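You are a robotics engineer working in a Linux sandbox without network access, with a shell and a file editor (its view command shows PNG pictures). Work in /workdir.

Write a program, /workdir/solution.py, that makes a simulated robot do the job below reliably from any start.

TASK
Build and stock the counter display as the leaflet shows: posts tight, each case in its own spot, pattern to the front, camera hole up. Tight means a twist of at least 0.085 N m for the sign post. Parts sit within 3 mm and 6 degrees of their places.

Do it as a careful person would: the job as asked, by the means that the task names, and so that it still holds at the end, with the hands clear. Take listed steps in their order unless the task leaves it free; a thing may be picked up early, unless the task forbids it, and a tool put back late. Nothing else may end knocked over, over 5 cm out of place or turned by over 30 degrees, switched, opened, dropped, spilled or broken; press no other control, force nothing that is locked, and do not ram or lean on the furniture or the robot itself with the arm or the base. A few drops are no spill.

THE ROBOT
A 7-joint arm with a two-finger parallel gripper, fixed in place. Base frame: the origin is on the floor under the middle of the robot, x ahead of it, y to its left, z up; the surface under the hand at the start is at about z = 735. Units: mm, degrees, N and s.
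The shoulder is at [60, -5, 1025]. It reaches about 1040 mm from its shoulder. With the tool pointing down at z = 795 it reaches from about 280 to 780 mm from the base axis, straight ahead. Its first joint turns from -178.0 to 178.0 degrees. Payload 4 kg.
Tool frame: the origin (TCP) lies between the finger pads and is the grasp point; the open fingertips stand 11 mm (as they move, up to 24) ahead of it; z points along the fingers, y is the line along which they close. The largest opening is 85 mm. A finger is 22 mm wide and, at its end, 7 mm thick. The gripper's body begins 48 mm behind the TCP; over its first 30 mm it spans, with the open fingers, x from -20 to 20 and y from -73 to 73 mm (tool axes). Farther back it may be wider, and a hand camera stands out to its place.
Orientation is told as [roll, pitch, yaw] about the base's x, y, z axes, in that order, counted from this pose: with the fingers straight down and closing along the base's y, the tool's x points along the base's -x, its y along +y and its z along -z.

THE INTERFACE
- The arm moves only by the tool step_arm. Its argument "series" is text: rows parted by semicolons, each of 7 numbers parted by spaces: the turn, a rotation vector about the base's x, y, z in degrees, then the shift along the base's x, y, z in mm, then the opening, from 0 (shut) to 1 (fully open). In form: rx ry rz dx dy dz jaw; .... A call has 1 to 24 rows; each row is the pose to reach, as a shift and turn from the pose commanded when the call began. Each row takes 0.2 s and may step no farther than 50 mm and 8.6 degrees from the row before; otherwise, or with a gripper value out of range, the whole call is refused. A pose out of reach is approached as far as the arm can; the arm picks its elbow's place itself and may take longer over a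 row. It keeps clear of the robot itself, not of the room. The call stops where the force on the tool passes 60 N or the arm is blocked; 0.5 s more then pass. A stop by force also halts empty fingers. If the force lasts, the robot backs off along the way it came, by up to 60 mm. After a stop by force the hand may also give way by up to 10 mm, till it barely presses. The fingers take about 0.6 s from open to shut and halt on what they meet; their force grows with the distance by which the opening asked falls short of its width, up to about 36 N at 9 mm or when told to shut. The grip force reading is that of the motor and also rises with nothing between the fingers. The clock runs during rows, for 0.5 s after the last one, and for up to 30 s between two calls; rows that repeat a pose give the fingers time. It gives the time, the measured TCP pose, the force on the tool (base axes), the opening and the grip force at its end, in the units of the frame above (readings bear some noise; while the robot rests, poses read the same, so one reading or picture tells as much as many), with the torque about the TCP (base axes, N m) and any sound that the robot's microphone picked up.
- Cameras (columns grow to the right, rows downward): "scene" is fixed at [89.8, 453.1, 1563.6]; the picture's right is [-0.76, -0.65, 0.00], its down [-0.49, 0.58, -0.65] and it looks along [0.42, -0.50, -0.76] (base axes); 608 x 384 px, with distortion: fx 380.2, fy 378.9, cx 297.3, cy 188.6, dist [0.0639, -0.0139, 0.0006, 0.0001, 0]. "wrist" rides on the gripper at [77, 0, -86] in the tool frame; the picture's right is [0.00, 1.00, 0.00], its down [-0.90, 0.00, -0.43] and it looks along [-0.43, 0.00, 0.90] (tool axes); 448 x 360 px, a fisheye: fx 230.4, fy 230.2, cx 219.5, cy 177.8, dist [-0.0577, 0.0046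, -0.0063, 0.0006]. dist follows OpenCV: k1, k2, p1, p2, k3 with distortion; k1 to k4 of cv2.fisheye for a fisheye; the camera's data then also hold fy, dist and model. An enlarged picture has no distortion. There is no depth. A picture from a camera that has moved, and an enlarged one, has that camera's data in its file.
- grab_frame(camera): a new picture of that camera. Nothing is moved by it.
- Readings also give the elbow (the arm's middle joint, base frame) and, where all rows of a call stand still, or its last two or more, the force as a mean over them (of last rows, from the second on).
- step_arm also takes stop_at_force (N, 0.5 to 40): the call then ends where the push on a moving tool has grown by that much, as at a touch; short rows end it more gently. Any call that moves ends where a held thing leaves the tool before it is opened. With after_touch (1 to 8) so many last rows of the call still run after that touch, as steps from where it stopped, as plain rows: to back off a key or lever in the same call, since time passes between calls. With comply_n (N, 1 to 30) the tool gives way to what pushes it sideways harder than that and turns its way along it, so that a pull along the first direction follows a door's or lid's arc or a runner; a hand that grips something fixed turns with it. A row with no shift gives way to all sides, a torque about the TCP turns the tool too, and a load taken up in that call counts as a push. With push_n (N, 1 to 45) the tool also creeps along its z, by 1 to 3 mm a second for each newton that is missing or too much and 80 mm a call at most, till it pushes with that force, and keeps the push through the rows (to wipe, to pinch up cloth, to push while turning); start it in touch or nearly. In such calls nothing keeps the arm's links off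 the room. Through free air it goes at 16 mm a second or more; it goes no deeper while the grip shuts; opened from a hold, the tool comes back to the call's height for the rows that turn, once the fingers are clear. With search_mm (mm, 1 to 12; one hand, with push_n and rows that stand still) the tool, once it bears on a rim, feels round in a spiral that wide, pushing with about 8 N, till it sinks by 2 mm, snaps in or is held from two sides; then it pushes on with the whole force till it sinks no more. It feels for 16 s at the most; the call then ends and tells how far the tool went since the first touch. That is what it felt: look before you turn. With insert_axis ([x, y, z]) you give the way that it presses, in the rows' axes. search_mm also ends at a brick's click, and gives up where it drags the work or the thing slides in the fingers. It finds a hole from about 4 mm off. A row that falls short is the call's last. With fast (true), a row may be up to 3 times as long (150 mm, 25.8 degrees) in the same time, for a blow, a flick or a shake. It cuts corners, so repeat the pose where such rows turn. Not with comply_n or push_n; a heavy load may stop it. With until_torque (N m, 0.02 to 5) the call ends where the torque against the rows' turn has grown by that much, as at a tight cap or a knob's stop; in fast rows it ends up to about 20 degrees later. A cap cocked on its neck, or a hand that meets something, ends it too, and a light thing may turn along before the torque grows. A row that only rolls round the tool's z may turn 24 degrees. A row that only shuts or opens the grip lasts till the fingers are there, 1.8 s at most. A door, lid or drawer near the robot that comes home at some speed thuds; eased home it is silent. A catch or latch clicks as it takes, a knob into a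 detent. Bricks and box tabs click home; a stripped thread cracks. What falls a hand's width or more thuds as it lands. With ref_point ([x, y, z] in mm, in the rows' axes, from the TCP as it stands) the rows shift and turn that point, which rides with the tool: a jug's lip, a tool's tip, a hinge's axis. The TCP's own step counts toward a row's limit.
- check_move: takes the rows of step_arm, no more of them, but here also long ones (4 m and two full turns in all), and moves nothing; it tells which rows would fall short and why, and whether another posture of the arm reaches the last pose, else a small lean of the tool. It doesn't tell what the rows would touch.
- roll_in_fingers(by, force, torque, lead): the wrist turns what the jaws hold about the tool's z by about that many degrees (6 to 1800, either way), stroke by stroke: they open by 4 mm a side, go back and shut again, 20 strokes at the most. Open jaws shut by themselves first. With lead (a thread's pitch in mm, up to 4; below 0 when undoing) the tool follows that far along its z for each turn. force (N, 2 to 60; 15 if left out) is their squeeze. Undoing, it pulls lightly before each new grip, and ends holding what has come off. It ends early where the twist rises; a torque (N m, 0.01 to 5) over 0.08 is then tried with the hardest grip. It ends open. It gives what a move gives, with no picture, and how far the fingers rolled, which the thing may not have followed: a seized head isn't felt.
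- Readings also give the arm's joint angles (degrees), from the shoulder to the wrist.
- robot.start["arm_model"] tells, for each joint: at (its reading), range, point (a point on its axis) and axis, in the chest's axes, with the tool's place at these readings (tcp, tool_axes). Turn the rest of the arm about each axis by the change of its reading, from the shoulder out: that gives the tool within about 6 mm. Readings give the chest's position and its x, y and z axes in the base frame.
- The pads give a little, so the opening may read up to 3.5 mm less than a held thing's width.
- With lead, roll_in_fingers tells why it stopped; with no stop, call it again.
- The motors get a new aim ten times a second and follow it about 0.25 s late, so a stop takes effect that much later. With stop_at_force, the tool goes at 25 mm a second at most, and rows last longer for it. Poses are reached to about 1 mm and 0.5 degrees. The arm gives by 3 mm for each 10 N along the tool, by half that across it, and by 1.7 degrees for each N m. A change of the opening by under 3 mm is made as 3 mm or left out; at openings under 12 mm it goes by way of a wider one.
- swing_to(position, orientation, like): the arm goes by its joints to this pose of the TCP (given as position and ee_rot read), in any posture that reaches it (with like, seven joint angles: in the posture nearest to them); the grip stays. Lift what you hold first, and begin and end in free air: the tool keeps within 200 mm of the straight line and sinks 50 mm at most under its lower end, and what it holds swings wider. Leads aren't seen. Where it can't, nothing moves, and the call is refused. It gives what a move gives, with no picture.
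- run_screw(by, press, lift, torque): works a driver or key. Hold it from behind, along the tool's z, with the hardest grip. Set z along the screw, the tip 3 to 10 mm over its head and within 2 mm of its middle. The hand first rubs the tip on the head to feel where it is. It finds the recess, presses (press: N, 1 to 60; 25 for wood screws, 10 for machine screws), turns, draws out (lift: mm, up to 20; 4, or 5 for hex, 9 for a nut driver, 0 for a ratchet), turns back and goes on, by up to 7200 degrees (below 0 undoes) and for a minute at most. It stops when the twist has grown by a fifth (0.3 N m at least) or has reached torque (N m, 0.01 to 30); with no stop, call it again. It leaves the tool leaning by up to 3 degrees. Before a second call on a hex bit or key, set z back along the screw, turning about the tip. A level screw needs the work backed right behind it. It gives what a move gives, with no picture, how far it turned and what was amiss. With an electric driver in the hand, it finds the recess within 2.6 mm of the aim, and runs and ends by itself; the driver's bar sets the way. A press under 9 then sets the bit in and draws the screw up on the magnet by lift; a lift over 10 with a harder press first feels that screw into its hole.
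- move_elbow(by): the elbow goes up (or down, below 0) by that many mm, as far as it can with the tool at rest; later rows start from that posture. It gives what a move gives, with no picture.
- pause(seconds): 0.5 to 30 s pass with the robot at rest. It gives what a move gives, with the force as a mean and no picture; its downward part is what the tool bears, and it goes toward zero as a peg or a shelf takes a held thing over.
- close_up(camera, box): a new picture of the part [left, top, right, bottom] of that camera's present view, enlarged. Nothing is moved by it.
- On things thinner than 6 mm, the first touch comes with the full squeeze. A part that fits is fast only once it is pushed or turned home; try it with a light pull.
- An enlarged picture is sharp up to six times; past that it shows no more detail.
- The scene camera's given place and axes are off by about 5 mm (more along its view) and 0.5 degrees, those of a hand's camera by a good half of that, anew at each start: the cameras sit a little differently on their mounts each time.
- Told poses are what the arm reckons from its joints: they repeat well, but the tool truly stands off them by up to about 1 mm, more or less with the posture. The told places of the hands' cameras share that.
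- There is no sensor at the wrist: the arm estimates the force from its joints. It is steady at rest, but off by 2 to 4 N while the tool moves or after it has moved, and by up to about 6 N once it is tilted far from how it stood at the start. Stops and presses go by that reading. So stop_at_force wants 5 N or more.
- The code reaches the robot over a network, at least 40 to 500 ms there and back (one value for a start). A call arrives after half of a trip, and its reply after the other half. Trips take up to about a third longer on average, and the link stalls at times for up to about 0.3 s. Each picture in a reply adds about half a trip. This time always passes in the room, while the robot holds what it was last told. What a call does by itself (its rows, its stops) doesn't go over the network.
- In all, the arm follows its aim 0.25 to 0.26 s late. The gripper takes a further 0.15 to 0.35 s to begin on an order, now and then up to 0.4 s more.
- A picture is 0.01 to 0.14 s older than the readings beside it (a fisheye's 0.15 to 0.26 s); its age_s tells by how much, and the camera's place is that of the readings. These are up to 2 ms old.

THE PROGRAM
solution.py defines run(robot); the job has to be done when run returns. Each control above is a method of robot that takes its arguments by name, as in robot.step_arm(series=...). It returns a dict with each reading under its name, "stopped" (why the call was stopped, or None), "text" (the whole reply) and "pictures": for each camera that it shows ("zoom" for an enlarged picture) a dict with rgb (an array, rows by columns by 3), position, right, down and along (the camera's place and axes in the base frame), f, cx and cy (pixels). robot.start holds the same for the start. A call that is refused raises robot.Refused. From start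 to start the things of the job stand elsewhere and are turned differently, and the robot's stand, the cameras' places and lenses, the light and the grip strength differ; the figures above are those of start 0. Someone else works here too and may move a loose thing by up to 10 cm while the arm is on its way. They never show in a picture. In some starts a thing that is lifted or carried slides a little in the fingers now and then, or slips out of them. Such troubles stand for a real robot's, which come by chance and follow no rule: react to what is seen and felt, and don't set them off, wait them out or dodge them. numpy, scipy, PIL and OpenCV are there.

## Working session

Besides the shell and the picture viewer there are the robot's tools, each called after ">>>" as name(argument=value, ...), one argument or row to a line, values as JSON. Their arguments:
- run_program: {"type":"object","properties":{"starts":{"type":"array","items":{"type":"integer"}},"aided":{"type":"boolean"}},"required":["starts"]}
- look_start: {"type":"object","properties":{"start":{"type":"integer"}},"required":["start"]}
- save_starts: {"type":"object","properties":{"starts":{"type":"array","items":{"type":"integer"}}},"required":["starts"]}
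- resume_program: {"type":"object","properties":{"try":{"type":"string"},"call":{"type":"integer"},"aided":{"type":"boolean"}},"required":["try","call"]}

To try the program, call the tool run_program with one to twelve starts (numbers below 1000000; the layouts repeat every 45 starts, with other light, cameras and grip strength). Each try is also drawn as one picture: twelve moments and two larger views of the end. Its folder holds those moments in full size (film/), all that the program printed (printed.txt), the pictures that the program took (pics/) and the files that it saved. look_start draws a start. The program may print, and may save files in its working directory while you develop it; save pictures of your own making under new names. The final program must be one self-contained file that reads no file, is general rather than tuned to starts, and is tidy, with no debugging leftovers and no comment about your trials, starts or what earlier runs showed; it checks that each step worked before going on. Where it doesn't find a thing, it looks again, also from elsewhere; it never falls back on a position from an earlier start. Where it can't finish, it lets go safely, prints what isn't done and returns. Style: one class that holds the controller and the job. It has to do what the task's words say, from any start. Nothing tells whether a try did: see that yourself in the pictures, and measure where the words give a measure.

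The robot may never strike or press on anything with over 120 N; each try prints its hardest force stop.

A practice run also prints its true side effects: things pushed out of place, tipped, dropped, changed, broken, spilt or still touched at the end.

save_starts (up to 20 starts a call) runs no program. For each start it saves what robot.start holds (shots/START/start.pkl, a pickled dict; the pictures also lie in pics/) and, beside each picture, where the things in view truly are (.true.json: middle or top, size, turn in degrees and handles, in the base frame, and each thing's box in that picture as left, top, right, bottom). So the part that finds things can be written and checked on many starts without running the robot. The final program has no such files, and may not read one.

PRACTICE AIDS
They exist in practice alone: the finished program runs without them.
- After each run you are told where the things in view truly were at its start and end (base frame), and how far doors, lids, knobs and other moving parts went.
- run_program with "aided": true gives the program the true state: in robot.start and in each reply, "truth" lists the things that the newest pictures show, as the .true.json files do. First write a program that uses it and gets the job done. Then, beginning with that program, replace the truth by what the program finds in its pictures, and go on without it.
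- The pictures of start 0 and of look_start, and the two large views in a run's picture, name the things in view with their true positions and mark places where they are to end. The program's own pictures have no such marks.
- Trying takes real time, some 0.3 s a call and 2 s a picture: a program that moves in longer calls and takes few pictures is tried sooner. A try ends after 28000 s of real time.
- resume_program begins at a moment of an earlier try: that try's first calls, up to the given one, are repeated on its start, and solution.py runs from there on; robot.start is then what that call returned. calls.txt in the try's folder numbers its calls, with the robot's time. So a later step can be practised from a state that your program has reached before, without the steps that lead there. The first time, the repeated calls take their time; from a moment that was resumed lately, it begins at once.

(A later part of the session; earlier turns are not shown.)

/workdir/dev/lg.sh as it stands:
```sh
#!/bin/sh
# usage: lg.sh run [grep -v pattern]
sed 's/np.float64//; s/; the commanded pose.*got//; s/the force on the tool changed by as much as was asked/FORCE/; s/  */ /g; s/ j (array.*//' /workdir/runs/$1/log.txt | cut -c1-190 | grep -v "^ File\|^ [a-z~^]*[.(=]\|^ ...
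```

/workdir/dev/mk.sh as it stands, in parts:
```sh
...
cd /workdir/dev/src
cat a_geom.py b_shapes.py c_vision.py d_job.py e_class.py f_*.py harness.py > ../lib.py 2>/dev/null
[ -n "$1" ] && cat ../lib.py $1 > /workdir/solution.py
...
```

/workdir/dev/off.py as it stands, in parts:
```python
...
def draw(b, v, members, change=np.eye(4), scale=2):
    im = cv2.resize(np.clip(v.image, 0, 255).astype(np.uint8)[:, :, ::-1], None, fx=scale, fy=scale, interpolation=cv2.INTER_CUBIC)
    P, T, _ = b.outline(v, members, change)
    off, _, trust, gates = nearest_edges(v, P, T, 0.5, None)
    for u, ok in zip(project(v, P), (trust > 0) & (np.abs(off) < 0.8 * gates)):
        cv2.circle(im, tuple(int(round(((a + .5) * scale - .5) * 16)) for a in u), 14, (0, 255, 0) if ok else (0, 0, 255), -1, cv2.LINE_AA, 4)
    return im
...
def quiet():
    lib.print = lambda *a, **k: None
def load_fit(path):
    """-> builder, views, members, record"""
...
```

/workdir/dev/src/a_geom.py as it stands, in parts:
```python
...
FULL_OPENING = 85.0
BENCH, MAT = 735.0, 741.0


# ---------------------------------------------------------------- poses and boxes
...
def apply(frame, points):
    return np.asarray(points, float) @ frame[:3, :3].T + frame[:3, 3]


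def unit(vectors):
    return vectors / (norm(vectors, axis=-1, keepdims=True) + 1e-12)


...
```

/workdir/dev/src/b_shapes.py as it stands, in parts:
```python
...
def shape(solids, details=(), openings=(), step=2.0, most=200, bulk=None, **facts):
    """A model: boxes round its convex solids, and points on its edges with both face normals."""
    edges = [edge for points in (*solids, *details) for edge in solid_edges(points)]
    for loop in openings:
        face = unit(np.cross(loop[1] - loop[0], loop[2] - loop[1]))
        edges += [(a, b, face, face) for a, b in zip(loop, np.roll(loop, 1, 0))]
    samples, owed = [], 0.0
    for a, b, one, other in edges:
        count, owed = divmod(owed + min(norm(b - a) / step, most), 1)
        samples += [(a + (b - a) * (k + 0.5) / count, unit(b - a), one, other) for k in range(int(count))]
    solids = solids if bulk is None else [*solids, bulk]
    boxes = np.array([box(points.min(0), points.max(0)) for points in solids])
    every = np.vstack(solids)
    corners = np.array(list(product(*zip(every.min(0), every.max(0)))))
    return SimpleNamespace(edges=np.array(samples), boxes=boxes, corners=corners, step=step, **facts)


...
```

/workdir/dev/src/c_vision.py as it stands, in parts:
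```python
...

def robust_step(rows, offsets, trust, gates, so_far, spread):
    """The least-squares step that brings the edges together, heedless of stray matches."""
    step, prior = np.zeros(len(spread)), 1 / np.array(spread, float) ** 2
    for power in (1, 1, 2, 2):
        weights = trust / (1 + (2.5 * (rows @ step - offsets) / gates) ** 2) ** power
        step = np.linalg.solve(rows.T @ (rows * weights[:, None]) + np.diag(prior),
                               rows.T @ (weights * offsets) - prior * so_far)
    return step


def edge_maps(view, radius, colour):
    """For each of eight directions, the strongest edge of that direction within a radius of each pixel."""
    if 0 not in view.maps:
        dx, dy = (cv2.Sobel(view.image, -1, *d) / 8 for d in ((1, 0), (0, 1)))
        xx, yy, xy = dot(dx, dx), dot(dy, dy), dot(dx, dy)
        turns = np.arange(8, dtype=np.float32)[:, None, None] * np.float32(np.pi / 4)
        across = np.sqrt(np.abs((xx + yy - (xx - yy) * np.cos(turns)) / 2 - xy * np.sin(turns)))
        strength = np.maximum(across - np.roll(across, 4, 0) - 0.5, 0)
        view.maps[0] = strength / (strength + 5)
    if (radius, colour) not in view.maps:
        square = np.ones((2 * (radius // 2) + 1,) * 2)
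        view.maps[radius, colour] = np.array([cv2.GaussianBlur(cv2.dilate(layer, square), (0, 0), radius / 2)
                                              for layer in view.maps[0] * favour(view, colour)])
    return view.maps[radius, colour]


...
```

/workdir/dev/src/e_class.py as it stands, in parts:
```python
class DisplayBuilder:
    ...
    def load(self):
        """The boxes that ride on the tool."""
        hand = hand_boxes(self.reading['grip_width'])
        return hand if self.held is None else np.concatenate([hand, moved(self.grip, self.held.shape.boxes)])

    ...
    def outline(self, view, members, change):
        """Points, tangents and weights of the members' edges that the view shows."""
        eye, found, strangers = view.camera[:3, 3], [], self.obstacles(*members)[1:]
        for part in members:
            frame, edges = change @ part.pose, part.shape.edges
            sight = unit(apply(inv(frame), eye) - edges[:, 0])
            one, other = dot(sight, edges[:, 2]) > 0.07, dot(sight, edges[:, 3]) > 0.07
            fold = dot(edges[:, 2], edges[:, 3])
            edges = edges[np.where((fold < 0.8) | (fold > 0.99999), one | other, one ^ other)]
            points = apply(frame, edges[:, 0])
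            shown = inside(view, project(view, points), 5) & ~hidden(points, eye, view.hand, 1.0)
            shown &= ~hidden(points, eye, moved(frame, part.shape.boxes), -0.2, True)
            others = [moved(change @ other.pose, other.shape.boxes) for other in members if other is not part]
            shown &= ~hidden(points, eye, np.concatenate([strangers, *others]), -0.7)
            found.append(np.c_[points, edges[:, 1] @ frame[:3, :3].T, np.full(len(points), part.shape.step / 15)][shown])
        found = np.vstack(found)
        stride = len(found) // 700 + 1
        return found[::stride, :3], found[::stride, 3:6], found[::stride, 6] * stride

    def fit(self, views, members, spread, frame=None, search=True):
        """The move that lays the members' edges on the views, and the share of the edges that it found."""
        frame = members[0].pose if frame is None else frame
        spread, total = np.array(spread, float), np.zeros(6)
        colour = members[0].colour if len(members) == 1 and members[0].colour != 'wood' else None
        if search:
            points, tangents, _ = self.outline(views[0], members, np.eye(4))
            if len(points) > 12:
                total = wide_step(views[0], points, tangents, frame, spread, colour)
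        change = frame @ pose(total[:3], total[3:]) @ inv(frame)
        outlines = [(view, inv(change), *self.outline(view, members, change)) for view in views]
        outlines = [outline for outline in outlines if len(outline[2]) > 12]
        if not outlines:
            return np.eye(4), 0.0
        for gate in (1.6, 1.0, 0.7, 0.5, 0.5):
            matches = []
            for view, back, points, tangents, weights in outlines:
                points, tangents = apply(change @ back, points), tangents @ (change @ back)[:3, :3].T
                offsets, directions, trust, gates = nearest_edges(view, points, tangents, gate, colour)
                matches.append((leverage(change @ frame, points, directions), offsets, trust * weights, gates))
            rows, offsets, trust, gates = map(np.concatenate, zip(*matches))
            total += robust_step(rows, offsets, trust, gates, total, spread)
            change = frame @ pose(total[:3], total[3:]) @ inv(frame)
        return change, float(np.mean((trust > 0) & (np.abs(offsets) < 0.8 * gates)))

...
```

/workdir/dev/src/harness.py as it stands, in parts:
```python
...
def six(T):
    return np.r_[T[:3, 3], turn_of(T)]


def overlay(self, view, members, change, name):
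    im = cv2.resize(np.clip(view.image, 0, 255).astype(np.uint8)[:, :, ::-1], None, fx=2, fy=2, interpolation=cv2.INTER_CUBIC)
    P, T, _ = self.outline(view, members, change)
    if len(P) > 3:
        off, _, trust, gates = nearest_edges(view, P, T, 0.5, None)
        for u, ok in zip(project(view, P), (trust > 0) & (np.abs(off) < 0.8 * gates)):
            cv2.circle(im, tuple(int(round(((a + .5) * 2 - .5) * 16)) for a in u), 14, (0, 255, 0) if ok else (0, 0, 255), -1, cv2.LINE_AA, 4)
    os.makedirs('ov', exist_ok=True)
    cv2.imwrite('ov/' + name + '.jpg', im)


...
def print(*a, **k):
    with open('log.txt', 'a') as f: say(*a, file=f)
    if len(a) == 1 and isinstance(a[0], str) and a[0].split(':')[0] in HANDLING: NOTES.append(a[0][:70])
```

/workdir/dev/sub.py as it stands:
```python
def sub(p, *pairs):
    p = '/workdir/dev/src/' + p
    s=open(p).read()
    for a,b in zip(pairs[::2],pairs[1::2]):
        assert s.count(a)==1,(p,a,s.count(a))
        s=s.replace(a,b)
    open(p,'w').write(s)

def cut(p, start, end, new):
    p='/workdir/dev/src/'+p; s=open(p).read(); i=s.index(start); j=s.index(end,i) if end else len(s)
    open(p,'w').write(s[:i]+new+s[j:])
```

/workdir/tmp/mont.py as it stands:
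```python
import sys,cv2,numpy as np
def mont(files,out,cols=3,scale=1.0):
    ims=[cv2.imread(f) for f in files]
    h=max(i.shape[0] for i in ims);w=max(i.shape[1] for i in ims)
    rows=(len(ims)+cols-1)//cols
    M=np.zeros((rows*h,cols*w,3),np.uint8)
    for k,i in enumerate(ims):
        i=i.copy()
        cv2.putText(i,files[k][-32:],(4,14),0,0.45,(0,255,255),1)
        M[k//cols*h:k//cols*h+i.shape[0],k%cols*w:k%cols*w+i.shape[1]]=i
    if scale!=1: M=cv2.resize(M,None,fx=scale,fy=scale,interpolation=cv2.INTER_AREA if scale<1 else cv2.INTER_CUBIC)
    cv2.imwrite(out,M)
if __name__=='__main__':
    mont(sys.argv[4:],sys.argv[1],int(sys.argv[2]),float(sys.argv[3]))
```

```bash
cd /workdir; dev/lg.sh 026_start4 | sed -n '/=== step 7/,/=== step 8/p' | cut -c1-150 | grep -v "step_arm stopped\|plinth+" | head -32;  dev/lg.sh 026_start1 | sed -n '/=== step 5/,/=== step 7/p' | cut -c1-150 | grep -v "step_arm stopped\|plinth+" | tail -32; ls runs/026_start4/ov/275* runs/026_start1/ov/204*
```

```text
=== step 7 holder purple
 [257] fit#173 holder 0.96 d=[-0.87 -0.42 0.9 -1.4 1.16 0.21] -> [148.92 352.54 740.75 0.18 1.16 135.08]
 [257] fit#174 holder 0.97 d=[-0.08 -0.54 -1.53 -1.56 0.64 0.64] -> [183.81 388.45 739.83 0.34 -0.17 134.93]
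 [257] fit#175 holder 1.00 d=[ 0.33 -0.62 -0.32 -0.09 -0.26 0.17] -> [219.29 423.89 739.73 0.27 -0.24 135. ]
 [257] fit#176 holder 0.99 d=[-0.17 -0.52 0.34 0.09 0.13 -0.21] -> [254.79 458.94 740.21 -0.1 0.17 135. ]
 [258] fit#177 holder 0.79 d=[ 2.26 0.79 -1.49 0.8 -0.86 -0.01] -> [217.19 424.8 738.24 1.4 0.53 134.99]
 take holder purple hold [-26.95 0. 38.34 0. -7. 0. ] cost 7.9 tool [236.78 405.73 777.54 4.95 4.95 134.99]
 sank, left -0.0 F [2.1, 0.2, -0.6]
 taken width 24.0 force [0.8, 0.6, -3.0] [72.9, 35.9, 16.2, 108.5, -26.5, 38.0, -83.3]
 [275] fit#178 holder 0.84 d=[ 0.8 0.17 -1.06 -0.19 -0.01 0.05] -> [544.82 286.89 848.51 0.25 0.33 147.59]
 [275] fit#179 holder 0.85 d=[ 1.49 0.36 -2.31 -0.23 0.54 0.21] -> [545.61 286.21 849.43 -0.43 0.61 147.43]
 [275] fit#180 holder 0.92 d=[ 2.76 0.37 -4.2 0.07 1.16 -0.08] -> [547.06 285.3 850.89 -1.36 0.42 147.68]
 [275] fit#182 shelf 0.90 d=[-0.5 -0.07 0. 0. -0. 0.01] -> [458.68 341.26 818.39 -0. -0.03 -32.4 ]
 NOTE slid [-3. 0.4 3.8 0.1 1.2 -0.1]
 [278] fit#183 holder 0.89 d=[ 0.11 -0.17 -0.22 0.06 0.01 -0. ] -> [543.68 287.57 847.9 -0.22 -0.41 147.64]
 [278] fit#185 shelf 0.90 d=[-0.06 -0.04 0. -0. -0. -0.02] -> [458.66 341.34 818.51 -0.01 -0.01 -32.44]
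 lined up holder end [ 0. 0. 0.4 0. 0. 180. ] grip [-23.96 -0.24 34.47 0.13 -7.97 -0.08] [33.6, 47.2, 18.1, 67.1, -20.6, 73.1, -45.9]
 NOTE caught 10
 sank, left 9.6 F [2.2, 1.3, -0.4]
 [286] fit#186 holder 0.90 d=[-0.03 0.14 -0.37 0.11 0.01 -0.01] -> [542.91 287.99 847.49 0.3 -0.01 147.7 ]
 [286] fit#188 shelf 0.93 d=[-0.03 -0.03 0. -0. -0. 0.02] -> [458.59 341.24 818.7 -0.02 -0.01 -32.4 ]
 lined up holder end [ 0. 0. 0.4 0. 0. 180. ] grip [-23.95 -0.42 34.1 0.23 -7.98 -0.08] [34.3, 47.8, 19.7, 66.4, -21.7, 74.1, -45.3]
 NOTE caught 10
 sank, left 9.9 F [1.1, 0.6, 1.1]
 [297] fit#189 holder 0.89 d=[-0.07 -0.2 0.49 0.03 0.02 -0.03] -> [543.74 288.31 847.62 -0.03 -0.11 147.71]
 [297] fit#191 shelf 0.93 d=[-0.17 -0.04 0. -0. -0. -0.02] -> [458.24 341.55 818.17 0. -0.02 -32.46]
 lined up holder end [ 0. 0. 0.4 0. 0. 180. ] grip [-24.08 -0.23 34.58 0.27 -8. -0.1 ] [34.2, 47.7, 19.3, 66.4, -21.3, 73.9, -45.6]
 NOTE caught 10
 sank, left 9.9 F [2.2, 1.5, -0.1]
 [305] fit#192 holder 0.89 d=[-0.26 0.1 -0.17 0.06 0.02 -0.05] -> [543.33 287.27 847.07 0.17 0.16 147.39]
 [305] fit#194 shelf 0.93 d=[-0.16 0. 0. 0. -0. -0.01] -> [458.2 341.51 818.45 -0.01 -0.02 -32.42]
 lined up holder end [ 0. 0. 0.4 0. 0. 180. ] grip [-24.32 -0.35 34.37 0.33 -8.01 -0.14] [34.1, 47.8, 19.2, 66.3, -21.1, 74.2, -46.0]
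 [223] fit#141 holder 1.00 d=[-0.62 0.47 0.21 0.93 0.08 0.25] -> [187.72 534.34 740.2 0.37 1.13 134.83]
 [223] fit#142 holder 0.94 d=[-0.6 -0.17 -0.08 0.27 1.86 0.33] -> [288.95 637.82 739.91 -1.03 1.74 77.92]
 [224] fit#143 holder 0.94 d=[ 0.15 -0.54 0.84 -0.2 -2. -0.12] -> [289.52 637.89 740.74 0.16 -0.08 77.81]
 take holder purple hold [ -2.95 0. 38.34 -0. -7. 180. ] cost 1.7 tool [ 288.91 634.93 779.08 6.84 -1.48 -102.19]
 sank, left 0.2 F [-0.2, 1.0, 0.9]
 taken width 24.0 force [-0.4, -0.5, -0.9] [62.6, 58.3, -16.6, 58.6, 15.5, 57.6, -0.8]
 [236] fit#144 holder 0.82 d=[ 0.33 0.71 -0.84 0.04 0.01 0.17] -> [391.13 399.7 848.79 0.4 0.27 -45.14]
 [236] fit#145 holder 0.83 d=[ 0.39 0.72 -1. 0.04 0.24 0.19] -> [391.2 399.6 848.96 0.31 0.05 -45.15]
 [236] fit#146 holder 0.87 d=[ 0.39 0.72 -1. 0.04 0.25 0.19] -> [391.21 399.59 848.96 0.31 0.04 -45.16]
 [236] fit#148 shelf 0.97 d=[-0.1 -0.27 0. 0. -0. 0.16] -> [391.69 399.88 818.24 0.02 -0.02 -44.52]
 lined up holder end [0. 0. 0.4 0. 0. 0. ] grip [ -3.37 0.73 38.03 -0.04 -7.15 -179.81] [63.0, 37.7, 14.0, 84.4, -1.8, 59.4, -95.9]
 sank, left 1.6 F [-1.4, -0.4, 3.6]
 let go at [ 0.19 28.4 72.01 -0.26 -0.44 -0.23] F [-1.4, -0.4, 3.6]
 [246] fit#150 holder 0.80 d=[-0.67 -0.68 0.09 0. 0. 0.22] -> [391.07 400.43 828.48 0.01 -0.02 -44.38]
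 [246] fit#151 holder 0.89 d=[ 1.06 -0.54 3.17 -0.21 -2.43 0.3 ] -> [392.4 399.32 831.56 -1.13 -2.25 -44.3 ]
 inspected holder [ 1.06 -0.54 3.17 -0.21 -2.43 0.3 ] on plinth [ 1.04 27.64 73.17 -0.21 -2.43 0.27]
holder: the part does not sit right
 [256] fit#152 holder 1.00 d=[ 1.13 0.57 1.45 -0.22 -2.01 -0.02] -> [393.56 398.99 833.06 -2.12 -4.07 -44.31]
 [257] fit#153 holder 0.86 d=[-2.32 -0.03 -3.25 0.43 3.27 -0.05] -> [392.05 400.39 829.64 -0.44 -1.13 -44.37]
 take holder purple hold [ -2.95 0. 38.34 -0. -7. 180. ] cost 1.7 tool [389.37 403. 867.91 -5.71 -5.86 135.63]
 sank, left -0.4 F [-0.6, 0.2, 0.8]
 taken width 24.0 force [-0.3, 0.3, -0.7] [62.9, 37.1, 12.8, 83.3, 0.4, 61.1, -96.8]
 [267] fit#154 holder 0.82 d=[-0.15 0.94 -0.13 0.07 -0. 0.34] -> [391.37 399.68 847.08 0.17 -0.15 -44.91]
 [267] fit#155 holder 0.82 d=[-0.18 0.93 -0.03 0.04 -0.17 0.32] -> [391.31 399.73 846.98 0.21 0.01 -44.9 ]
 [267] fit#156 holder 0.82 d=[-0.2 0.92 0.03 0.03 -0.23 0.31] -> [391.29 399.76 846.92 0.21 0.07 -44.89]
 [267] fit#158 shelf 0.96 d=[-0.08 -0.02 0. 0. -0. -0.01] -> [391.44 400.06 818.41 0.01 -0.02 -44.54]
 lined up holder end [0. 0. 0.4 0. 0. 0. ] grip [ -2.84 0.96 38.22 -0.07 -6.92 -179.67] [62.0, 37.8, 12.3, 84.4, -0.7, 59.2, -96.3]
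 sank, left 2.0 F [-2.0, -0.4, 4.6]
 let go at [-0.02 28.56 72.43 0.29 -0.37 -0.4 ] F [-2.0, -0.4, 4.6]
 [277] fit#160 holder 0.88 d=[-0.35 -0.29 0.11 -0. 0. 0.43] -> [391.7 400.29 828.52 0.02 -0. -44.2 ]
 inspected holder [-0.35 -0.29 0.11 -0. 0. 0.43] on plinth [-0.44 27.87 70.11 -0. 0. 0.39]
=== step 7 holder purple
runs/026_start1/ov/204_132_holder0.jpg
runs/026_start1/ov/204_133_holder0.jpg
runs/026_start1/ov/204_134_plinth0.jpg
runs/026_start1/ov/204_134_plinth1.jpg
runs/026_start1/ov/204_135_shelf0.jpg
runs/026_start1/ov/204_135_shelf1.jpg
runs/026_start4/ov/275_178_holder0.jpg
runs/026_start4/ov/275_179_holder0.jpg
runs/026_start4/ov/275_180_holder0.jpg
runs/026_start4/ov/275_181_plinth0.jpg
runs/026_start4/ov/275_181_plinth1.jpg
runs/026_start4/ov/275_182_shelf0.jpg
runs/026_start4/ov/275_182_shelf1.jpg
```

```bash
cd /workdir; python tmp/mont.py tmp/a.png 3 0.7 runs/026_start4/ov/275_178_holder0.jpg runs/026_start4/ov/275_180_holder0.jpg runs/026_start4/ov/258_177_holder0.jpg runs/026_start1/ov/204_132_holder0.jpg runs/026_start1/ov/204_133_holder0.jpg runs/026_start1/ov/246_151_holder0.jpg
```

```text
(no output)
```

View /workdir/tmp/a.png

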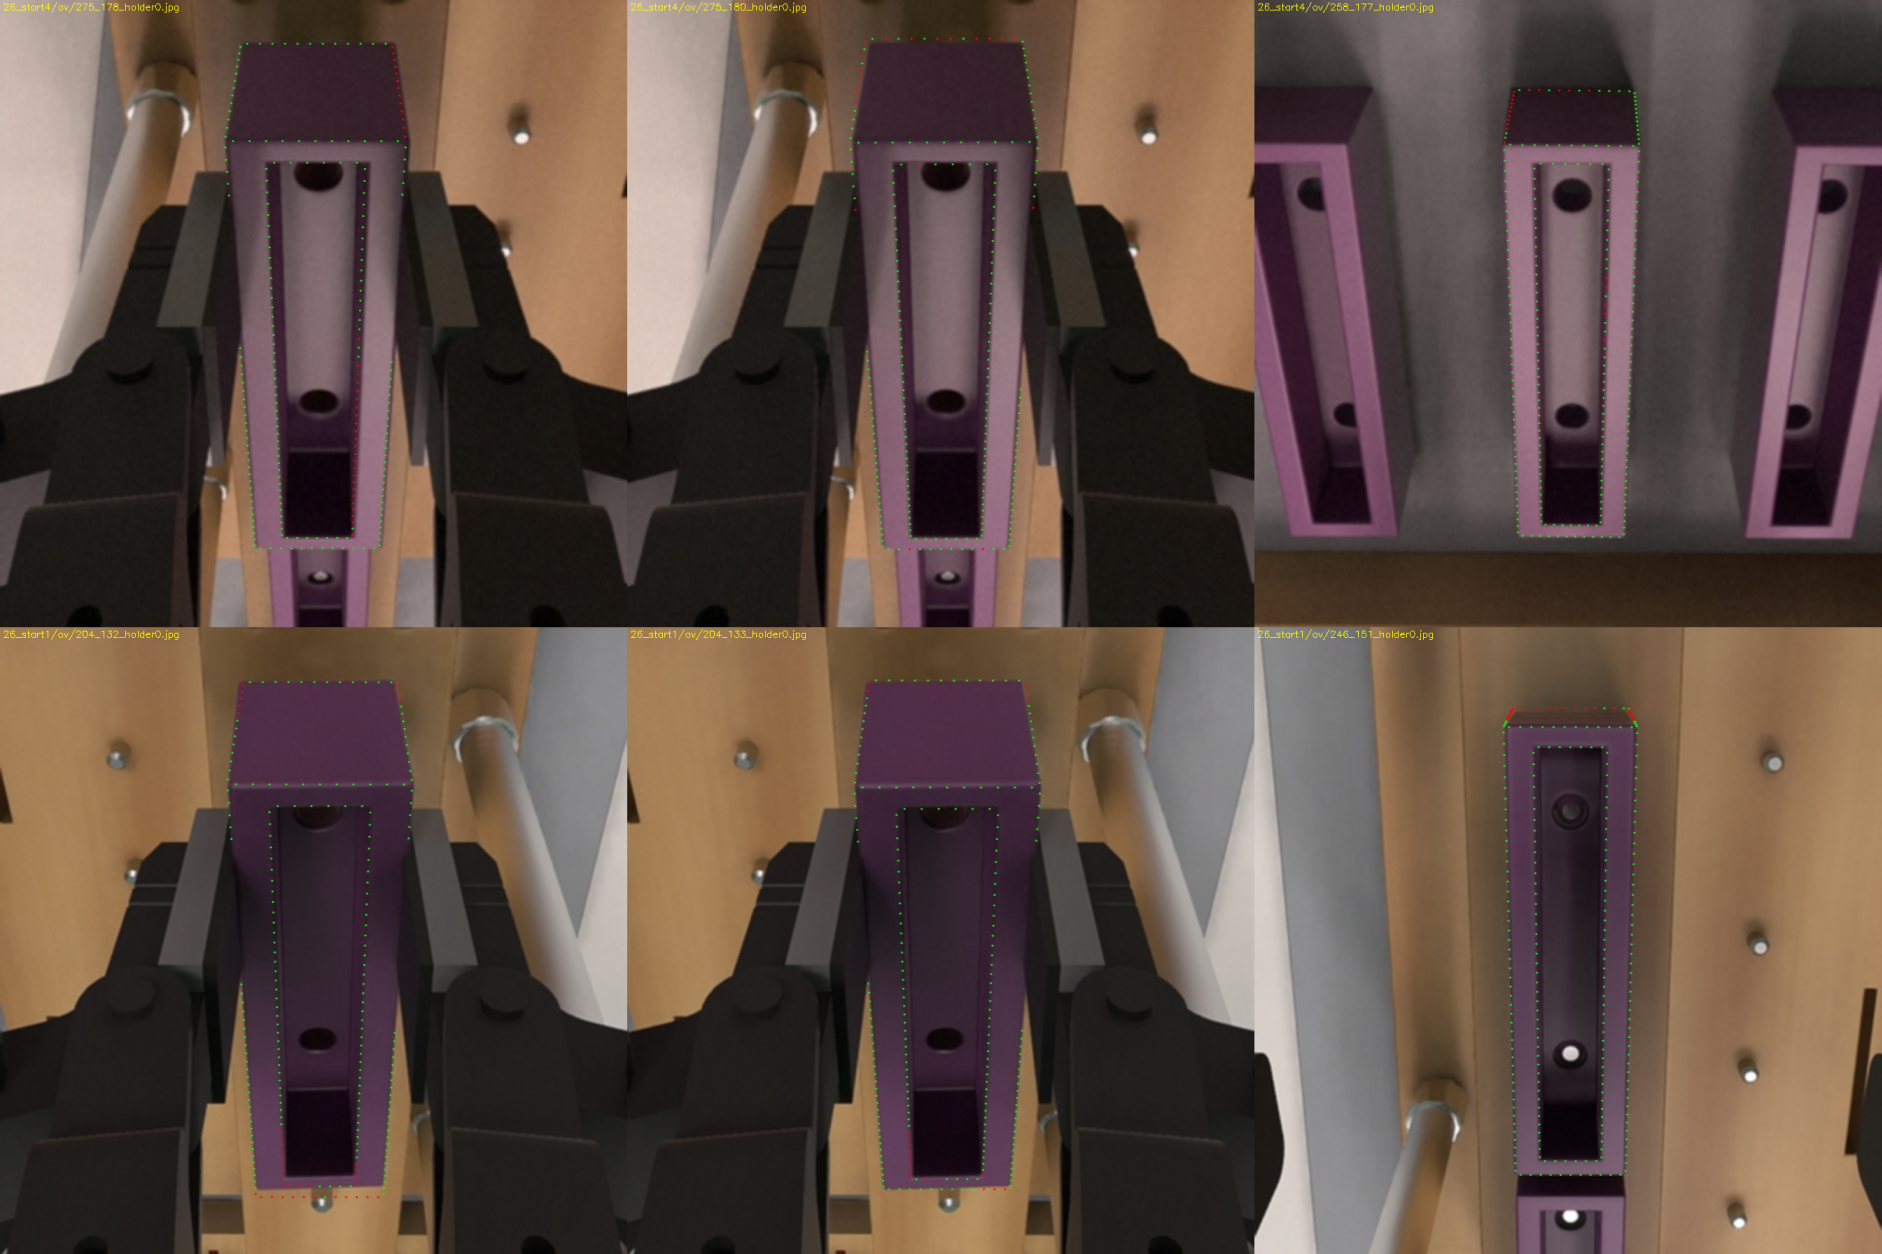

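```bash
cd /workdir/dev; cp -r src /workdir/tmp/src_026; cat > /tmp/e1.py <<'E'
import sys; sys.path.insert(0,'/workdir/dev')
from sub import *
sub('b_shapes.py',
"""    samples, owed = [], 0.0
    for a, b, one, other in edges:
        count, owed = divmod(owed + min(norm(b - a) / step, most), 1)
        samples += [(a + (b - a) * (k + 0.5) / count, unit(b - a), one, other) for k in range(int(count))]
""",
"""    samples, lines, owed = [], [], 0.0
    for line, (a, b, one, other) in enumerate(edges):
        count, owed = divmod(owed + min(norm(b - a) / step, most), 1)
        samples += [(a + (b - a) * (k + 0.5) / count, unit(b - a), one, other) for k in range(int(count))]
        lines += [line] * int(count)
""",
"edges=np.array(samples), boxes", "edges=np.array(samples), lines=np.array(lines), boxes")
cut('c_vision.py', 'def robust_step', 'def edge_maps', '''def robust_step(rows, offsets, trust, gates, lines, so_far, spread):
    """The least-squares step that brings the edges together, heedless of stray matches.

    Light on a bevel shifts a whole edge, so the points of one line are allowed a common error.
    """
    step, prior = np.zeros(len(spread)), 1 / np.array(spread, float) ** 2
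    table, owner = np.c_[rows, offsets], np.eye(lines.max() + 1)[lines]
    for power in (1, 1, 2, 2):
        weights = trust / (1 + (2.5 * (rows @ step - offsets) / gates) ** 2) ** power
        weighted = table * weights[:, None]
        common = owner.T @ weighted
        sums = table.T @ weighted - common.T @ (common / (weights @ owner + BEVEL ** -2)[:, None])
        step = np.linalg.solve(sums[:-1, :-1] + np.diag(prior), sums[:-1, -1] - prior * so_far)
    return step


''')
sub('a_geom.py', "BENCH, MAT = 735.0, 741.0\n", "BENCH, MAT = 735.0, 741.0\nBEVEL = 0.2\n")
sub('e_class.py',
'''"""Points, tangents and weights of the members' edges that the view shows."""''', '''"""Points, tangents, weights and line numbers of the members' edges that the view shows."""''',
"        for part in members:\n            frame, edges = change", "        for number, part in enumerate(members):\n            frame, edges = change",
"            edges = edges[np.where((fold < 0.8) | (fold > 0.99999), one | other, one ^ other)]\n            points = apply(frame, edges[:, 0])\n",
"            facing = np.where((fold < 0.8) | (fold > 0.99999), one | other, one ^ other)\n            edges, lines = edges[facing], part.shape.lines[facing] * len(members) + number\n            points = apply(frame, edges[:, 0])\n",
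"found.append(np.c_[points, edges[:, 1] @ frame[:3, :3].T, np.full(len(points), part.shape.step / 15)][shown])",
"found.append(np.c_[points, edges[:, 1] @ frame[:3, :3].T, 0 * lines + part.shape.step / 15, lines][shown])",
"found[::stride, 6] * stride\n", "found[::stride, 6] * stride, found[::stride, 7]\n",
"points, tangents, _ = self.outline(views[0]", "points, tangents, _, _ = self.outline(views[0]",
"        for gate in (1.6, 1.0, 0.7, 0.5, 0.5):\n", "        lines = np.concatenate([outline[5] * len(outlines) + k for k, outline in enumerate(outlines)])\n        lines = np.unique(lines, return_inverse=True)[1]\n        for gate in (1.6, 1.0, 0.7, 0.5, 0.5):\n",
"for view, back, points, tangents, weights in outlines", "for view, back, points, tangents, weights, _ in outlines",
"robust_step(rows, offsets, trust, gates, total, spread)", "robust_step(rows, offsets, trust, gates, lines, total, spread)")
sub('harness.py', "P, T, _ = self.outline", "P, T, _, _ = self.outline")
E
python /tmp/e1.py; sed -i 's/P, T, _ = b.outline/P, T, _, _ = b.outline/' off.py; ./mk.sh
cat > t4.py <<'E'
from off import *
quiet()
kind = sys.argv[1]
files = sorted(glob.glob('/workdir/runs/02[56]_*/fits/*_%s.pkl' % kind))
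seen = set(); rows = []
for f in files:
    d = pickle.load(open(f, 'rb'))
    key = (f.split('/')[3], os.path.basename(f).split('_')[0])
    if not d['held']: continue
    rows.append((key[0], int(key[1]), int(os.path.basename(f).split('_')[1]), f))
rows.sort(); last = None
for run, call, n, f in rows:
    first = last is None or last[0] != run or call - last[1] > 17
    last = (run, call)
    if not first: continue
    b, views, members, d = load_fit(f)
    out = []
    for bevel, sp in ((1e-3, (1, .3, 2.5, .4, .1, .4)), (0.2, (1, .3, 2.5, .4, .1, .4)), (0.2, (2, .3, 5, .4, 3, .4))):
        lib.BEVEL = bevel
        ch, sh = b.fit(views, members, sp, frame=d['frame'])
        x = six(inv(d['frame']) @ ch @ d['frame'])
        out.append('%.2f x%5.1f y%5.1f z%5.1f p%5.1f' % (sh, x[0], x[1], x[2], x[4]))
    print(run, call, ' | '.join(out))
E
python t4.py holder
```

```text
025_start1 194 0.89 x  1.3 y  0.8 z -5.5 p  0.0 | 0.74 x  0.3 y  0.6 z -4.0 p -0.0 | 0.89 x  1.1 y  0.7 z -5.3 p  0.5
025_start1 243 0.85 x -0.5 y  0.7 z -1.4 p -0.0 | 0.78 x -0.5 y  0.6 z -1.4 p -0.0 | 0.86 x -0.7 y  0.6 z -1.7 p  0.7
025_start1 276 0.81 x -2.5 y  0.4 z  3.1 p -0.0 | 0.78 x -1.5 y  0.4 z  2.3 p -0.0 | 0.88 x -1.2 y  0.3 z  5.1 p -5.7
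025_start1 306 0.88 x  0.4 y  0.8 z -2.0 p -0.0 | 0.87 x -0.6 y  0.5 z  0.2 p  0.0 | 0.83 x -0.5 y  0.5 z -0.0 p  0.2
025_start1 335 0.89 x  1.1 y  0.7 z -0.5 p -0.0 | 0.93 x  0.6 y  0.6 z -0.0 p -0.0 | 0.96 x  0.3 y  0.6 z  0.7 p -0.5
025_start1 381 0.97 x -0.3 y  0.5 z -1.4 p -0.0 | 0.98 x -0.4 y  0.5 z -1.3 p -0.0 | 0.98 x -0.3 y  0.5 z -1.1 p -0.5
025_start1 413 0.81 x -0.1 y  0.4 z  2.4 p  0.0 | 0.84 x -0.1 y  0.4 z  2.4 p  0.0 | 0.89 x  0.8 y  0.6 z  0.8 p  1.2
025_start3 214 0.97 x  0.3 y  0.1 z -0.9 p  0.0 | 0.98 x  0.1 y  0.1 z -0.2 p  0.0 | 0.98 x  0.2 y  0.1 z -0.5 p  0.2
025_start3 242 0.91 x -0.6 y  0.4 z -0.5 p -0.0 | 0.90 x -0.9 y  0.3 z  0.9 p  0.0 | 0.92 x -1.1 y  0.2 z  0.8 p  0.7
025_start3 271 0.74 x -0.2 y  0.3 z  3.2 p -0.0 | 0.76 x -0.2 y  0.3 z  3.2 p -0.0 | 0.90 x -0.1 y  0.4 z  1.3 p -2.1
025_start3 305 0.77 x  0.2 y  0.5 z -0.3 p -0.0 | 0.75 x  0.2 y  0.3 z -0.3 p -0.0 | 0.91 x -0.6 y  0.4 z  1.4 p -1.9
025_start3 346 0.88 x  0.8 y  0.5 z -1.2 p -0.0 | 0.92 x -0.1 y  0.2 z  0.7 p  0.0 | 0.95 x  0.4 y  0.4 z -0.2 p  0.4
025_start3 371 0.91 x -0.9 y  0.7 z  1.9 p -0.0 | 0.95 x -0.8 y  0.6 z  1.9 p -0.0 | 0.98 x -1.2 y  0.5 z  3.7 p -1.2
025_start3 412 0.93 x -0.1 y  0.6 z  1.1 p -0.0 | 0.95 x -0.1 y  0.5 z  1.2 p -0.0 | 0.94 x -0.2 y  0.5 z  2.3 p -0.8
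025_start3 444 1.00 x  0.4 y  0.2 z -1.2 p  0.0 | 1.00 x  0.3 y  0.1 z -1.0 p  0.0 | 1.00 x  0.3 y  0.1 z -1.1 p  0.1
025_start3 479 1.00 x  0.4 y  0.1 z -0.1 p  0.0 | 1.00 x  0.3 y  0.0 z  0.1 p  0.0 | 1.00 x  0.3 y  0.0 z -0.1 p  0.2
025_start3 505 0.95 x  0.3 y  0.2 z -0.7 p  0.0 | 0.97 x  0.2 y  0.1 z -0.4 p  0.0 | 0.97 x  0.3 y  0.2 z -0.8 p  0.4
025_start4 215 0.89 x  1.0 y  0.1 z -0.7 p  0.0 | 0.97 x  0.7 y  0.1 z  0.0 p  0.0 | 0.96 x  0.9 y  0.1 z -0.3 p  0.6
025_start4 242 0.92 x -0.0 y  0.4 z -1.9 p  0.0 | 0.88 x -0.4 y  0.4 z -1.6 p  0.0 | 0.90 x -0.4 y  0.4 z -2.0 p  0.7
025_start4 266 0.92 x  1.5 y  0.2 z -2.8 p -0.0 | 0.98 x  0.8 y  0.2 z -0.9 p  0.0 | 0.98 x  1.2 y  0.2 z -1.7 p  0.3
025_start4 297 0.98 x  0.6 y -0.3 z -1.8 p  0.0 | 0.99 x  0.6 y -0.2 z -1.7 p  0.0 | 0.99 x  0.7 y -0.3 z -2.0 p  0.3
025_start4 328 0.95 x -0.4 y -0.1 z -0.0 p  0.0 | 0.96 x -0.5 y -0.1 z  0.0 p  0.0 | 0.96 x -0.4 y -0.1 z -0.1 p  0.2
025_start4 359 0.98 x  0.8 y -0.1 z -2.0 p  0.0 | 0.93 x  0.7 y -0.1 z -1.5 p  0.0 | 0.93 x  0.7 y -0.1 z -1.7 p  0.2
026_start1 204 0.85 x  0.7 y  0.6 z -5.2 p  0.0 | 0.86 x  0.3 y  0.5 z -4.6 p  0.0 | 0.93 x  0.3 y  0.5 z -4.4 p  1.0
026_start1 236 0.82 x  0.3 y  0.7 z -0.8 p  0.0 | 0.83 x  0.3 y  0.6 z -0.7 p -0.0 | 0.83 x  0.3 y  0.6 z -0.7 p  0.1
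026_start1 267 0.82 x -0.2 y  0.9 z -0.1 p -0.0 | 0.85 x -0.1 y  0.8 z -0.1 p -0.0 | 0.84 x -0.2 y  0.8 z  0.2 p -0.4
026_start1 298 0.88 x  1.6 y  0.5 z -4.3 p  0.0 | 0.76 x  0.7 y  0.2 z -3.3 p -0.0 | 0.96 x  1.6 y  0.4 z -3.9 p  1.4
026_start1 331 0.82 x  1.4 y  0.8 z -7.1 p  0.0 | 0.82 x  0.4 y  0.4 z -3.9 p -0.0 | 0.85 x  1.4 y  0.5 z -5.6 p  1.3
026_start1 401 0.98 x  0.1 y  0.4 z -1.1 p  0.0 | 0.92 x -0.0 y  0.3 z -0.9 p -0.0 | 0.92 x -0.1 y  0.3 z -0.9 p -0.1
026_start1 433 0.94 x -0.1 y  0.6 z  0.1 p  0.0 | 0.92 x -0.2 y  0.4 z  0.3 p  0.0 | 0.93 x -0.1 y  0.4 z  0.3 p  0.1
026_start2 278 0.73 x  0.2 y -0.0 z  0.0 p  0.0 | 0.75 x  0.4 y -0.1 z -0.2 p  0.0 | 0.97 x  0.2 y  0.1 z  1.5 p  2.8
026_start2 311 0.89 x  0.3 y  0.1 z -2.1 p -0.0 | 0.96 x -0.1 y  0.1 z -0.3 p -0.0 | 0.97 x -0.3 y  0.1 z -0.6 p  0.7
026_start2 344 0.89 x  0.4 y  0.0 z -1.9 p -0.0 | 0.99 x  0.0 y  0.0 z -0.1 p  0.0 | 0.97 x  0.2 y  0.0 z -0.5 p  0.5
026_start2 377 0.89 x  0.3 y  0.2 z -2.4 p -0.0 | 0.95 x -0.3 y  0.2 z -0.9 p  0.0 | 0.98 x  0.1 y  0.2 z -1.6 p  0.4
026_start2 405 0.86 x  0.4 y  0.3 z -2.8 p -0.0 | 0.93 x  0.1 y  0.3 z -1.8 p  0.0 | 0.93 x  0.2 y  0.3 z -2.0 p  0.1
026_start2 450 0.97 x  0.7 y  0.1 z -0.9 p  0.0 | 0.99 x  0.5 y  0.1 z -0.7 p -0.0 | 0.98 x  0.5 y  0.1 z -0.7 p -0.1
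026_start2 487 0.77 x  1.8 y  0.7 z -1.5 p -0.0 | 0.71 x  1.1 y  0.5 z -0.6 p -0.0 | 0.71 x  1.2 y  0.5 z -0.5 p -0.9
026_start3 200 0.95 x  0.3 y  0.7 z -0.8 p -0.0 | 0.95 x  0.0 y  0.6 z -0.1 p -0.0 | 0.96 x -0.1 y  0.6 z  0.1 p -0.1
026_start3 235 0.89 x  0.5 y  0.6 z -0.4 p -0.0 | 0.84 x  0.4 y  0.5 z -0.3 p -0.0 | 0.91 x  0.3 y  0.5 z -0.7 p  0.7
026_start3 266 0.80 x  1.2 y  0.6 z -5.1 p  0.0 | 0.81 x  0.4 y  0.4 z -4.1 p -0.0 | 0.92 x  1.5 y  0.5 z -5.1 p  1.7
026_start3 304 0.81 x  1.6 y  0.6 z -2.5 p  0.0 | 0.70 x  1.5 y  0.4 z -2.2 p  0.0 | 0.90 x  1.5 y  0.4 z -3.9 p  2.4
026_start3 340 0.91 x  0.0 y  0.4 z -0.8 p  0.0 | 0.91 x -0.1 y  0.3 z -0.5 p  0.0 | 0.93 x  0.3 y  0.4 z -1.4 p  0.7
026_start3 375 0.84 x  0.9 y  0.7 z -4.3 p  0.0 | 0.72 x  0.6 y  0.6 z -3.5 p -0.0 | 0.84 x  1.1 y  0.5 z -2.8 p  2.0
026_start4 207 0.87 x  0.5 y -0.2 z -0.7 p  0.0 | 0.90 x  0.3 y -0.2 z -0.0 p  0.0 | 0.95 x  0.4 y -0.2 z -0.2 p  0.5
026_start4 241 0.91 x -0.4 y -0.0 z -1.0 p  0.0 | 0.94 x -0.4 y -0.0 z -0.9 p -0.0 | 0.94 x -0.4 y -0.0 z -0.9 p -0.0
026_start4 275 0.83 x  0.8 y  0.2 z -1.1 p -0.0 | 0.84 x  0.8 y  0.1 z -1.0 p -0.0 | 0.84 x  1.4 y  0.3 z -2.1 p  0.4
026_start4 454 0.86 x -0.8 y  0.3 z -0.2 p  0.0 | 0.82 x -0.8 y  0.3 z -0.2 p  0.0 | 0.98 x -0.5 y  0.3 z -0.8 p  1.2
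026_start4 485 0.97 x  0.5 y -0.2 z  0.3 p  0.0 | 0.99 x  0.5 y -0.2 z  0.5 p -0.0 | 0.98 x  0.4 y -0.1 z  0.7 p -0.2
026_start4 515 0.81 x  0.0 y  0.1 z  0.6 p  0.0 | 0.83 x  0.1 y  0.2 z  0.5 p  0.0 | 0.99 x  0.5 y  0.2 z -0.3 p  0.7
```

```bash
cd /workdir; for s in 1 2 3 4; do echo "-- $s"; dev/lg.sh 026_start$s | grep -B1 -A30 "take holder" | awk '/take holder/{print prev; t=1; n=0} {prev=$0} t&&/lined up/&&!n{n=1; sub(/\] \[.*/,"]"); print "      "$0} t&&n&&/sank/{print "      "$0; t=0}' | sed 's/fit#[0-9]* holder//; s/F \[.*//' | paste - - - | sed 's/lined up holder end \[[^]]*\]//; s/\s\+/ /g' | cut -c1-200; done
```

```text
-- 1
 [192] 0.74 d=[ 1.06 2.78 -1.04 5.12 -0.87 -0.13] -> [219.83 569.97 738.16 3.52 5.6 134.61] grip [-25.36 -0.91 33.58 0.52 -8.16 0.01] sank, left 1.2 
 [224] 0.94 d=[ 0.15 -0.54 0.84 -0.2 -2. -0.12] -> [289.52 637.89 740.74 0.16 -0.08 77.81] grip [ -3.37 0.73 38.03 -0.04 -7.15 -179.81] sank, left 1.6 
 [257] 0.86 d=[-2.32 -0.03 -3.25 0.43 3.27 -0.05] -> [392.05 400.39 829.64 -0.44 -1.13 -44.37] grip [ -2.84 0.96 38.22 -0.07 -6.92 -179.67] sank, left 2.0 
 [284] 0.76 d=[ 2.45 -0.07 -1.95 -1.26 -1.19 -0.09] -> [185.94 537.13 738.04 0.79 -2.06 134.6 ] grip [-24.56 -0.77 34.32 -0.29 -7.54 -0.11] sank, left 2.0 
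 [320] 0.75 d=[ 1.88 1.49 -4.68 2.48 -0.73 -0.19] -> [150.13 500.22 736.48 2.07 2.57 134.73] grip [ 0.62 -0.59 32.36 0.07 -1.71 -0.09] sank, left 2.7 
 [369] 0.94 d=[ 0.19 0.4 0.24 -0.34 0.43 -0.04] -> [116.86 464.93 741.04 -0.67 -0.19 134.83] [386] 0.75 d=[ 0.91 0.36 -0.62 0.34 -0.11 0.15] -> [ 89.59 424.98 739.85 0.31 0.3 125.56] grip [ 0.44 -0.48
 sank, left 0.6 [421] 0.71 d=[-0.08 -0.79 0.4 -1.36 -0.38 -0.15] -> [180.79 393.41 741.92 -0.21 -1.79 135.43] grip [ 0.1 0.61 37.36 -0.12 -0.38 179.89]
 sank, left 0.3 
-- 2
 [265] 0.84 d=[-0.76 0.58 1.53 0.39 0.55 0.03] -> [347.23 651.44 740.49 -0.88 7.33 80.74] grip [-18.89 -0.22 40.91 -0.06 -17.05 0.02] sank, left 1.0 
 [297] 0.98 d=[ 1.02 -0.27 2.17 0.61 -2.54 -0.47] -> [183.97 460.08 740.45 0.46 -0.43 134.93] grip [ -3.22 0.15 35.84 -0.04 -6.81 179.83] sank, left 2.3 
 [332] 0.93 d=[-2.36 0.16 -3.93 0.73 3.47 0.15] -> [459.61 396.86 828.93 0.28 -0.47 -44.77] grip [ -3.6 0.01 36.33 -0. -7.1 179.75] sank, left 2.2 
 [361] 1.00 d=[-0.04 0.36 0.79 -0.38 -0.05 -0.15] -> [148.2 424.75 739.99 -0.12 -0.47 135.1 ] grip [-26.31 -0.19 36.6 -0.11 -7.18 -0.19] sank, left 1.6 
 [394] 0.83 d=[ 0.27 1.82 -0.13 3.31 0.34 -0.02] -> [253.45 529.57 740.17 1.22 4.07 135.01] grip [ 0.25 -0.37 35.07 0.1 0.07 -0.01] sank, left 6.7 
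 [436] 0.96 d=[ 0.28 0.46 0.3 -0.3 0.35 -0.13] -> [219. 495.39 740.5 -0.55 -0.18 135.05] grip [ 0.65 -0.1 36.6 0.15 -0.41 -0.11] sank, left 0.9 
 [468] 0.87 d=[-0.74 -0.34 -0.67 -0.44 -0.47 -0.03] -> [615.68 530.03 735.02 0.4 -0.75 141.83] grip [ 27.08 0.7 37.78 -0.15 9.02 -179.63] sank, left 0.9 
-- 3
 [185] 0.94 d=[-0.49 -1.5 -0.06 -2.55 -0.32 0.06] -> [687.82 -45.09 735.63 -2.41 -0.96 29.23] grip [ 26.88 0.76 38.73 -0.24 6.72 -179.86] sank, left 1.6 
 [219] 0.83 d=[-0.68 -0.38 1.11 -0.18 0.77 0.36] -> [539.97 67.29 740.31 -0.6 0.58 66.32] grip [ -3.69 0.62 38.55 -0.01 -7.01 -179.82] sank, left 0.7 
 [253] 0.82 d=[ 3.88 1.46 -4.02 2.15 -1.88 -0.07] -> [462.89 73.92 736.79 3.17 0.2 89.63] grip [-24.39 -0.55 32.47 0.31 -8.83 0.16] sank, left 1.3 
 [291] 0.84 d=[ 2.63 1.37 -3.55 2.62 -2.56 -0.37] -> [412.76 72.88 737.3 4.06 0.04 89.44] grip [ 1.12 -0.5 33.16 0.52 -2.8 -0.16] sank, left 1.0 
 [325] 0.78 d=[ 0.51 0.41 -0.44 0.21 -0.08 -0.1 ] -> [363.61 70.64 740.55 0.23 0.1 89.55] grip [ 0.33 -0.45 36.65 0.09 0.16 0.02] sank, left 0.1 
 [360] 0.78 d=[ 2.22 1.57 -2.47 2.71 -1.96 -0.15] -> [312.72 72.82 738.39 3.66 0.58 89.48] grip [ 1.21 -0.64 33.66 0.23 -2.28 0.06] sank, left 0.7 
-- 4
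 [192] 0.99 d=[ 0.11 -0.59 0.99 -0.26 -0.43 0.16] -> [339.77 559.14 741.21 -0.19 -0.47 19.72] grip [ 25.82 -0.21 38.54 0.12 6.92 179.89] sank, left 0.9 
 [226] 0.77 d=[-0.07 -0.62 0.21 -0.43 -0.3 -0.23] -> [289.61 493.72 740.66 1.84 1.57 135.01] grip [ -3. -0.07 37.49 0.1 -7.34 -179.41] sank, left 2.1 
 [258] 0.79 d=[ 2.26 0.79 -1.49 0.8 -0.86 -0.01] -> [217.19 424.8 738.24 1.4 0.53 134.99] grip [-23.96 -0.24 34.47 0.13 -7.97 -0.08] sank, left 9.6 
 [441] 0.75 d=[ 0.06 0.15 0.98 -0.19 -0.41 0.28] -> [254.76 458.9 740.72 0.39 -0.42 135.16] grip [22.89 -0.28 36.64 0.06 -0.21 0.13] sank, left 0.2 
 [471] 0.81 d=[ 0.78 0.56 -0.88 0.47 -0.15 -0.21] -> [183.43 388.47 739.86 0.41 0.48 134.97] grip [ 0.52 0.11 37.49 0.16 -0.3 -0.02] sank, left 0.8 
 [503] 0.86 d=[ 0.21 0.49 0.32 0.43 0.54 -0.1 ] -> [148.44 352.99 741.2 -0.43 0.76 135.02] grip [ 0.57 -0.3 36.39 0.06 -0.85 0.03] sank, left 2.1 
```

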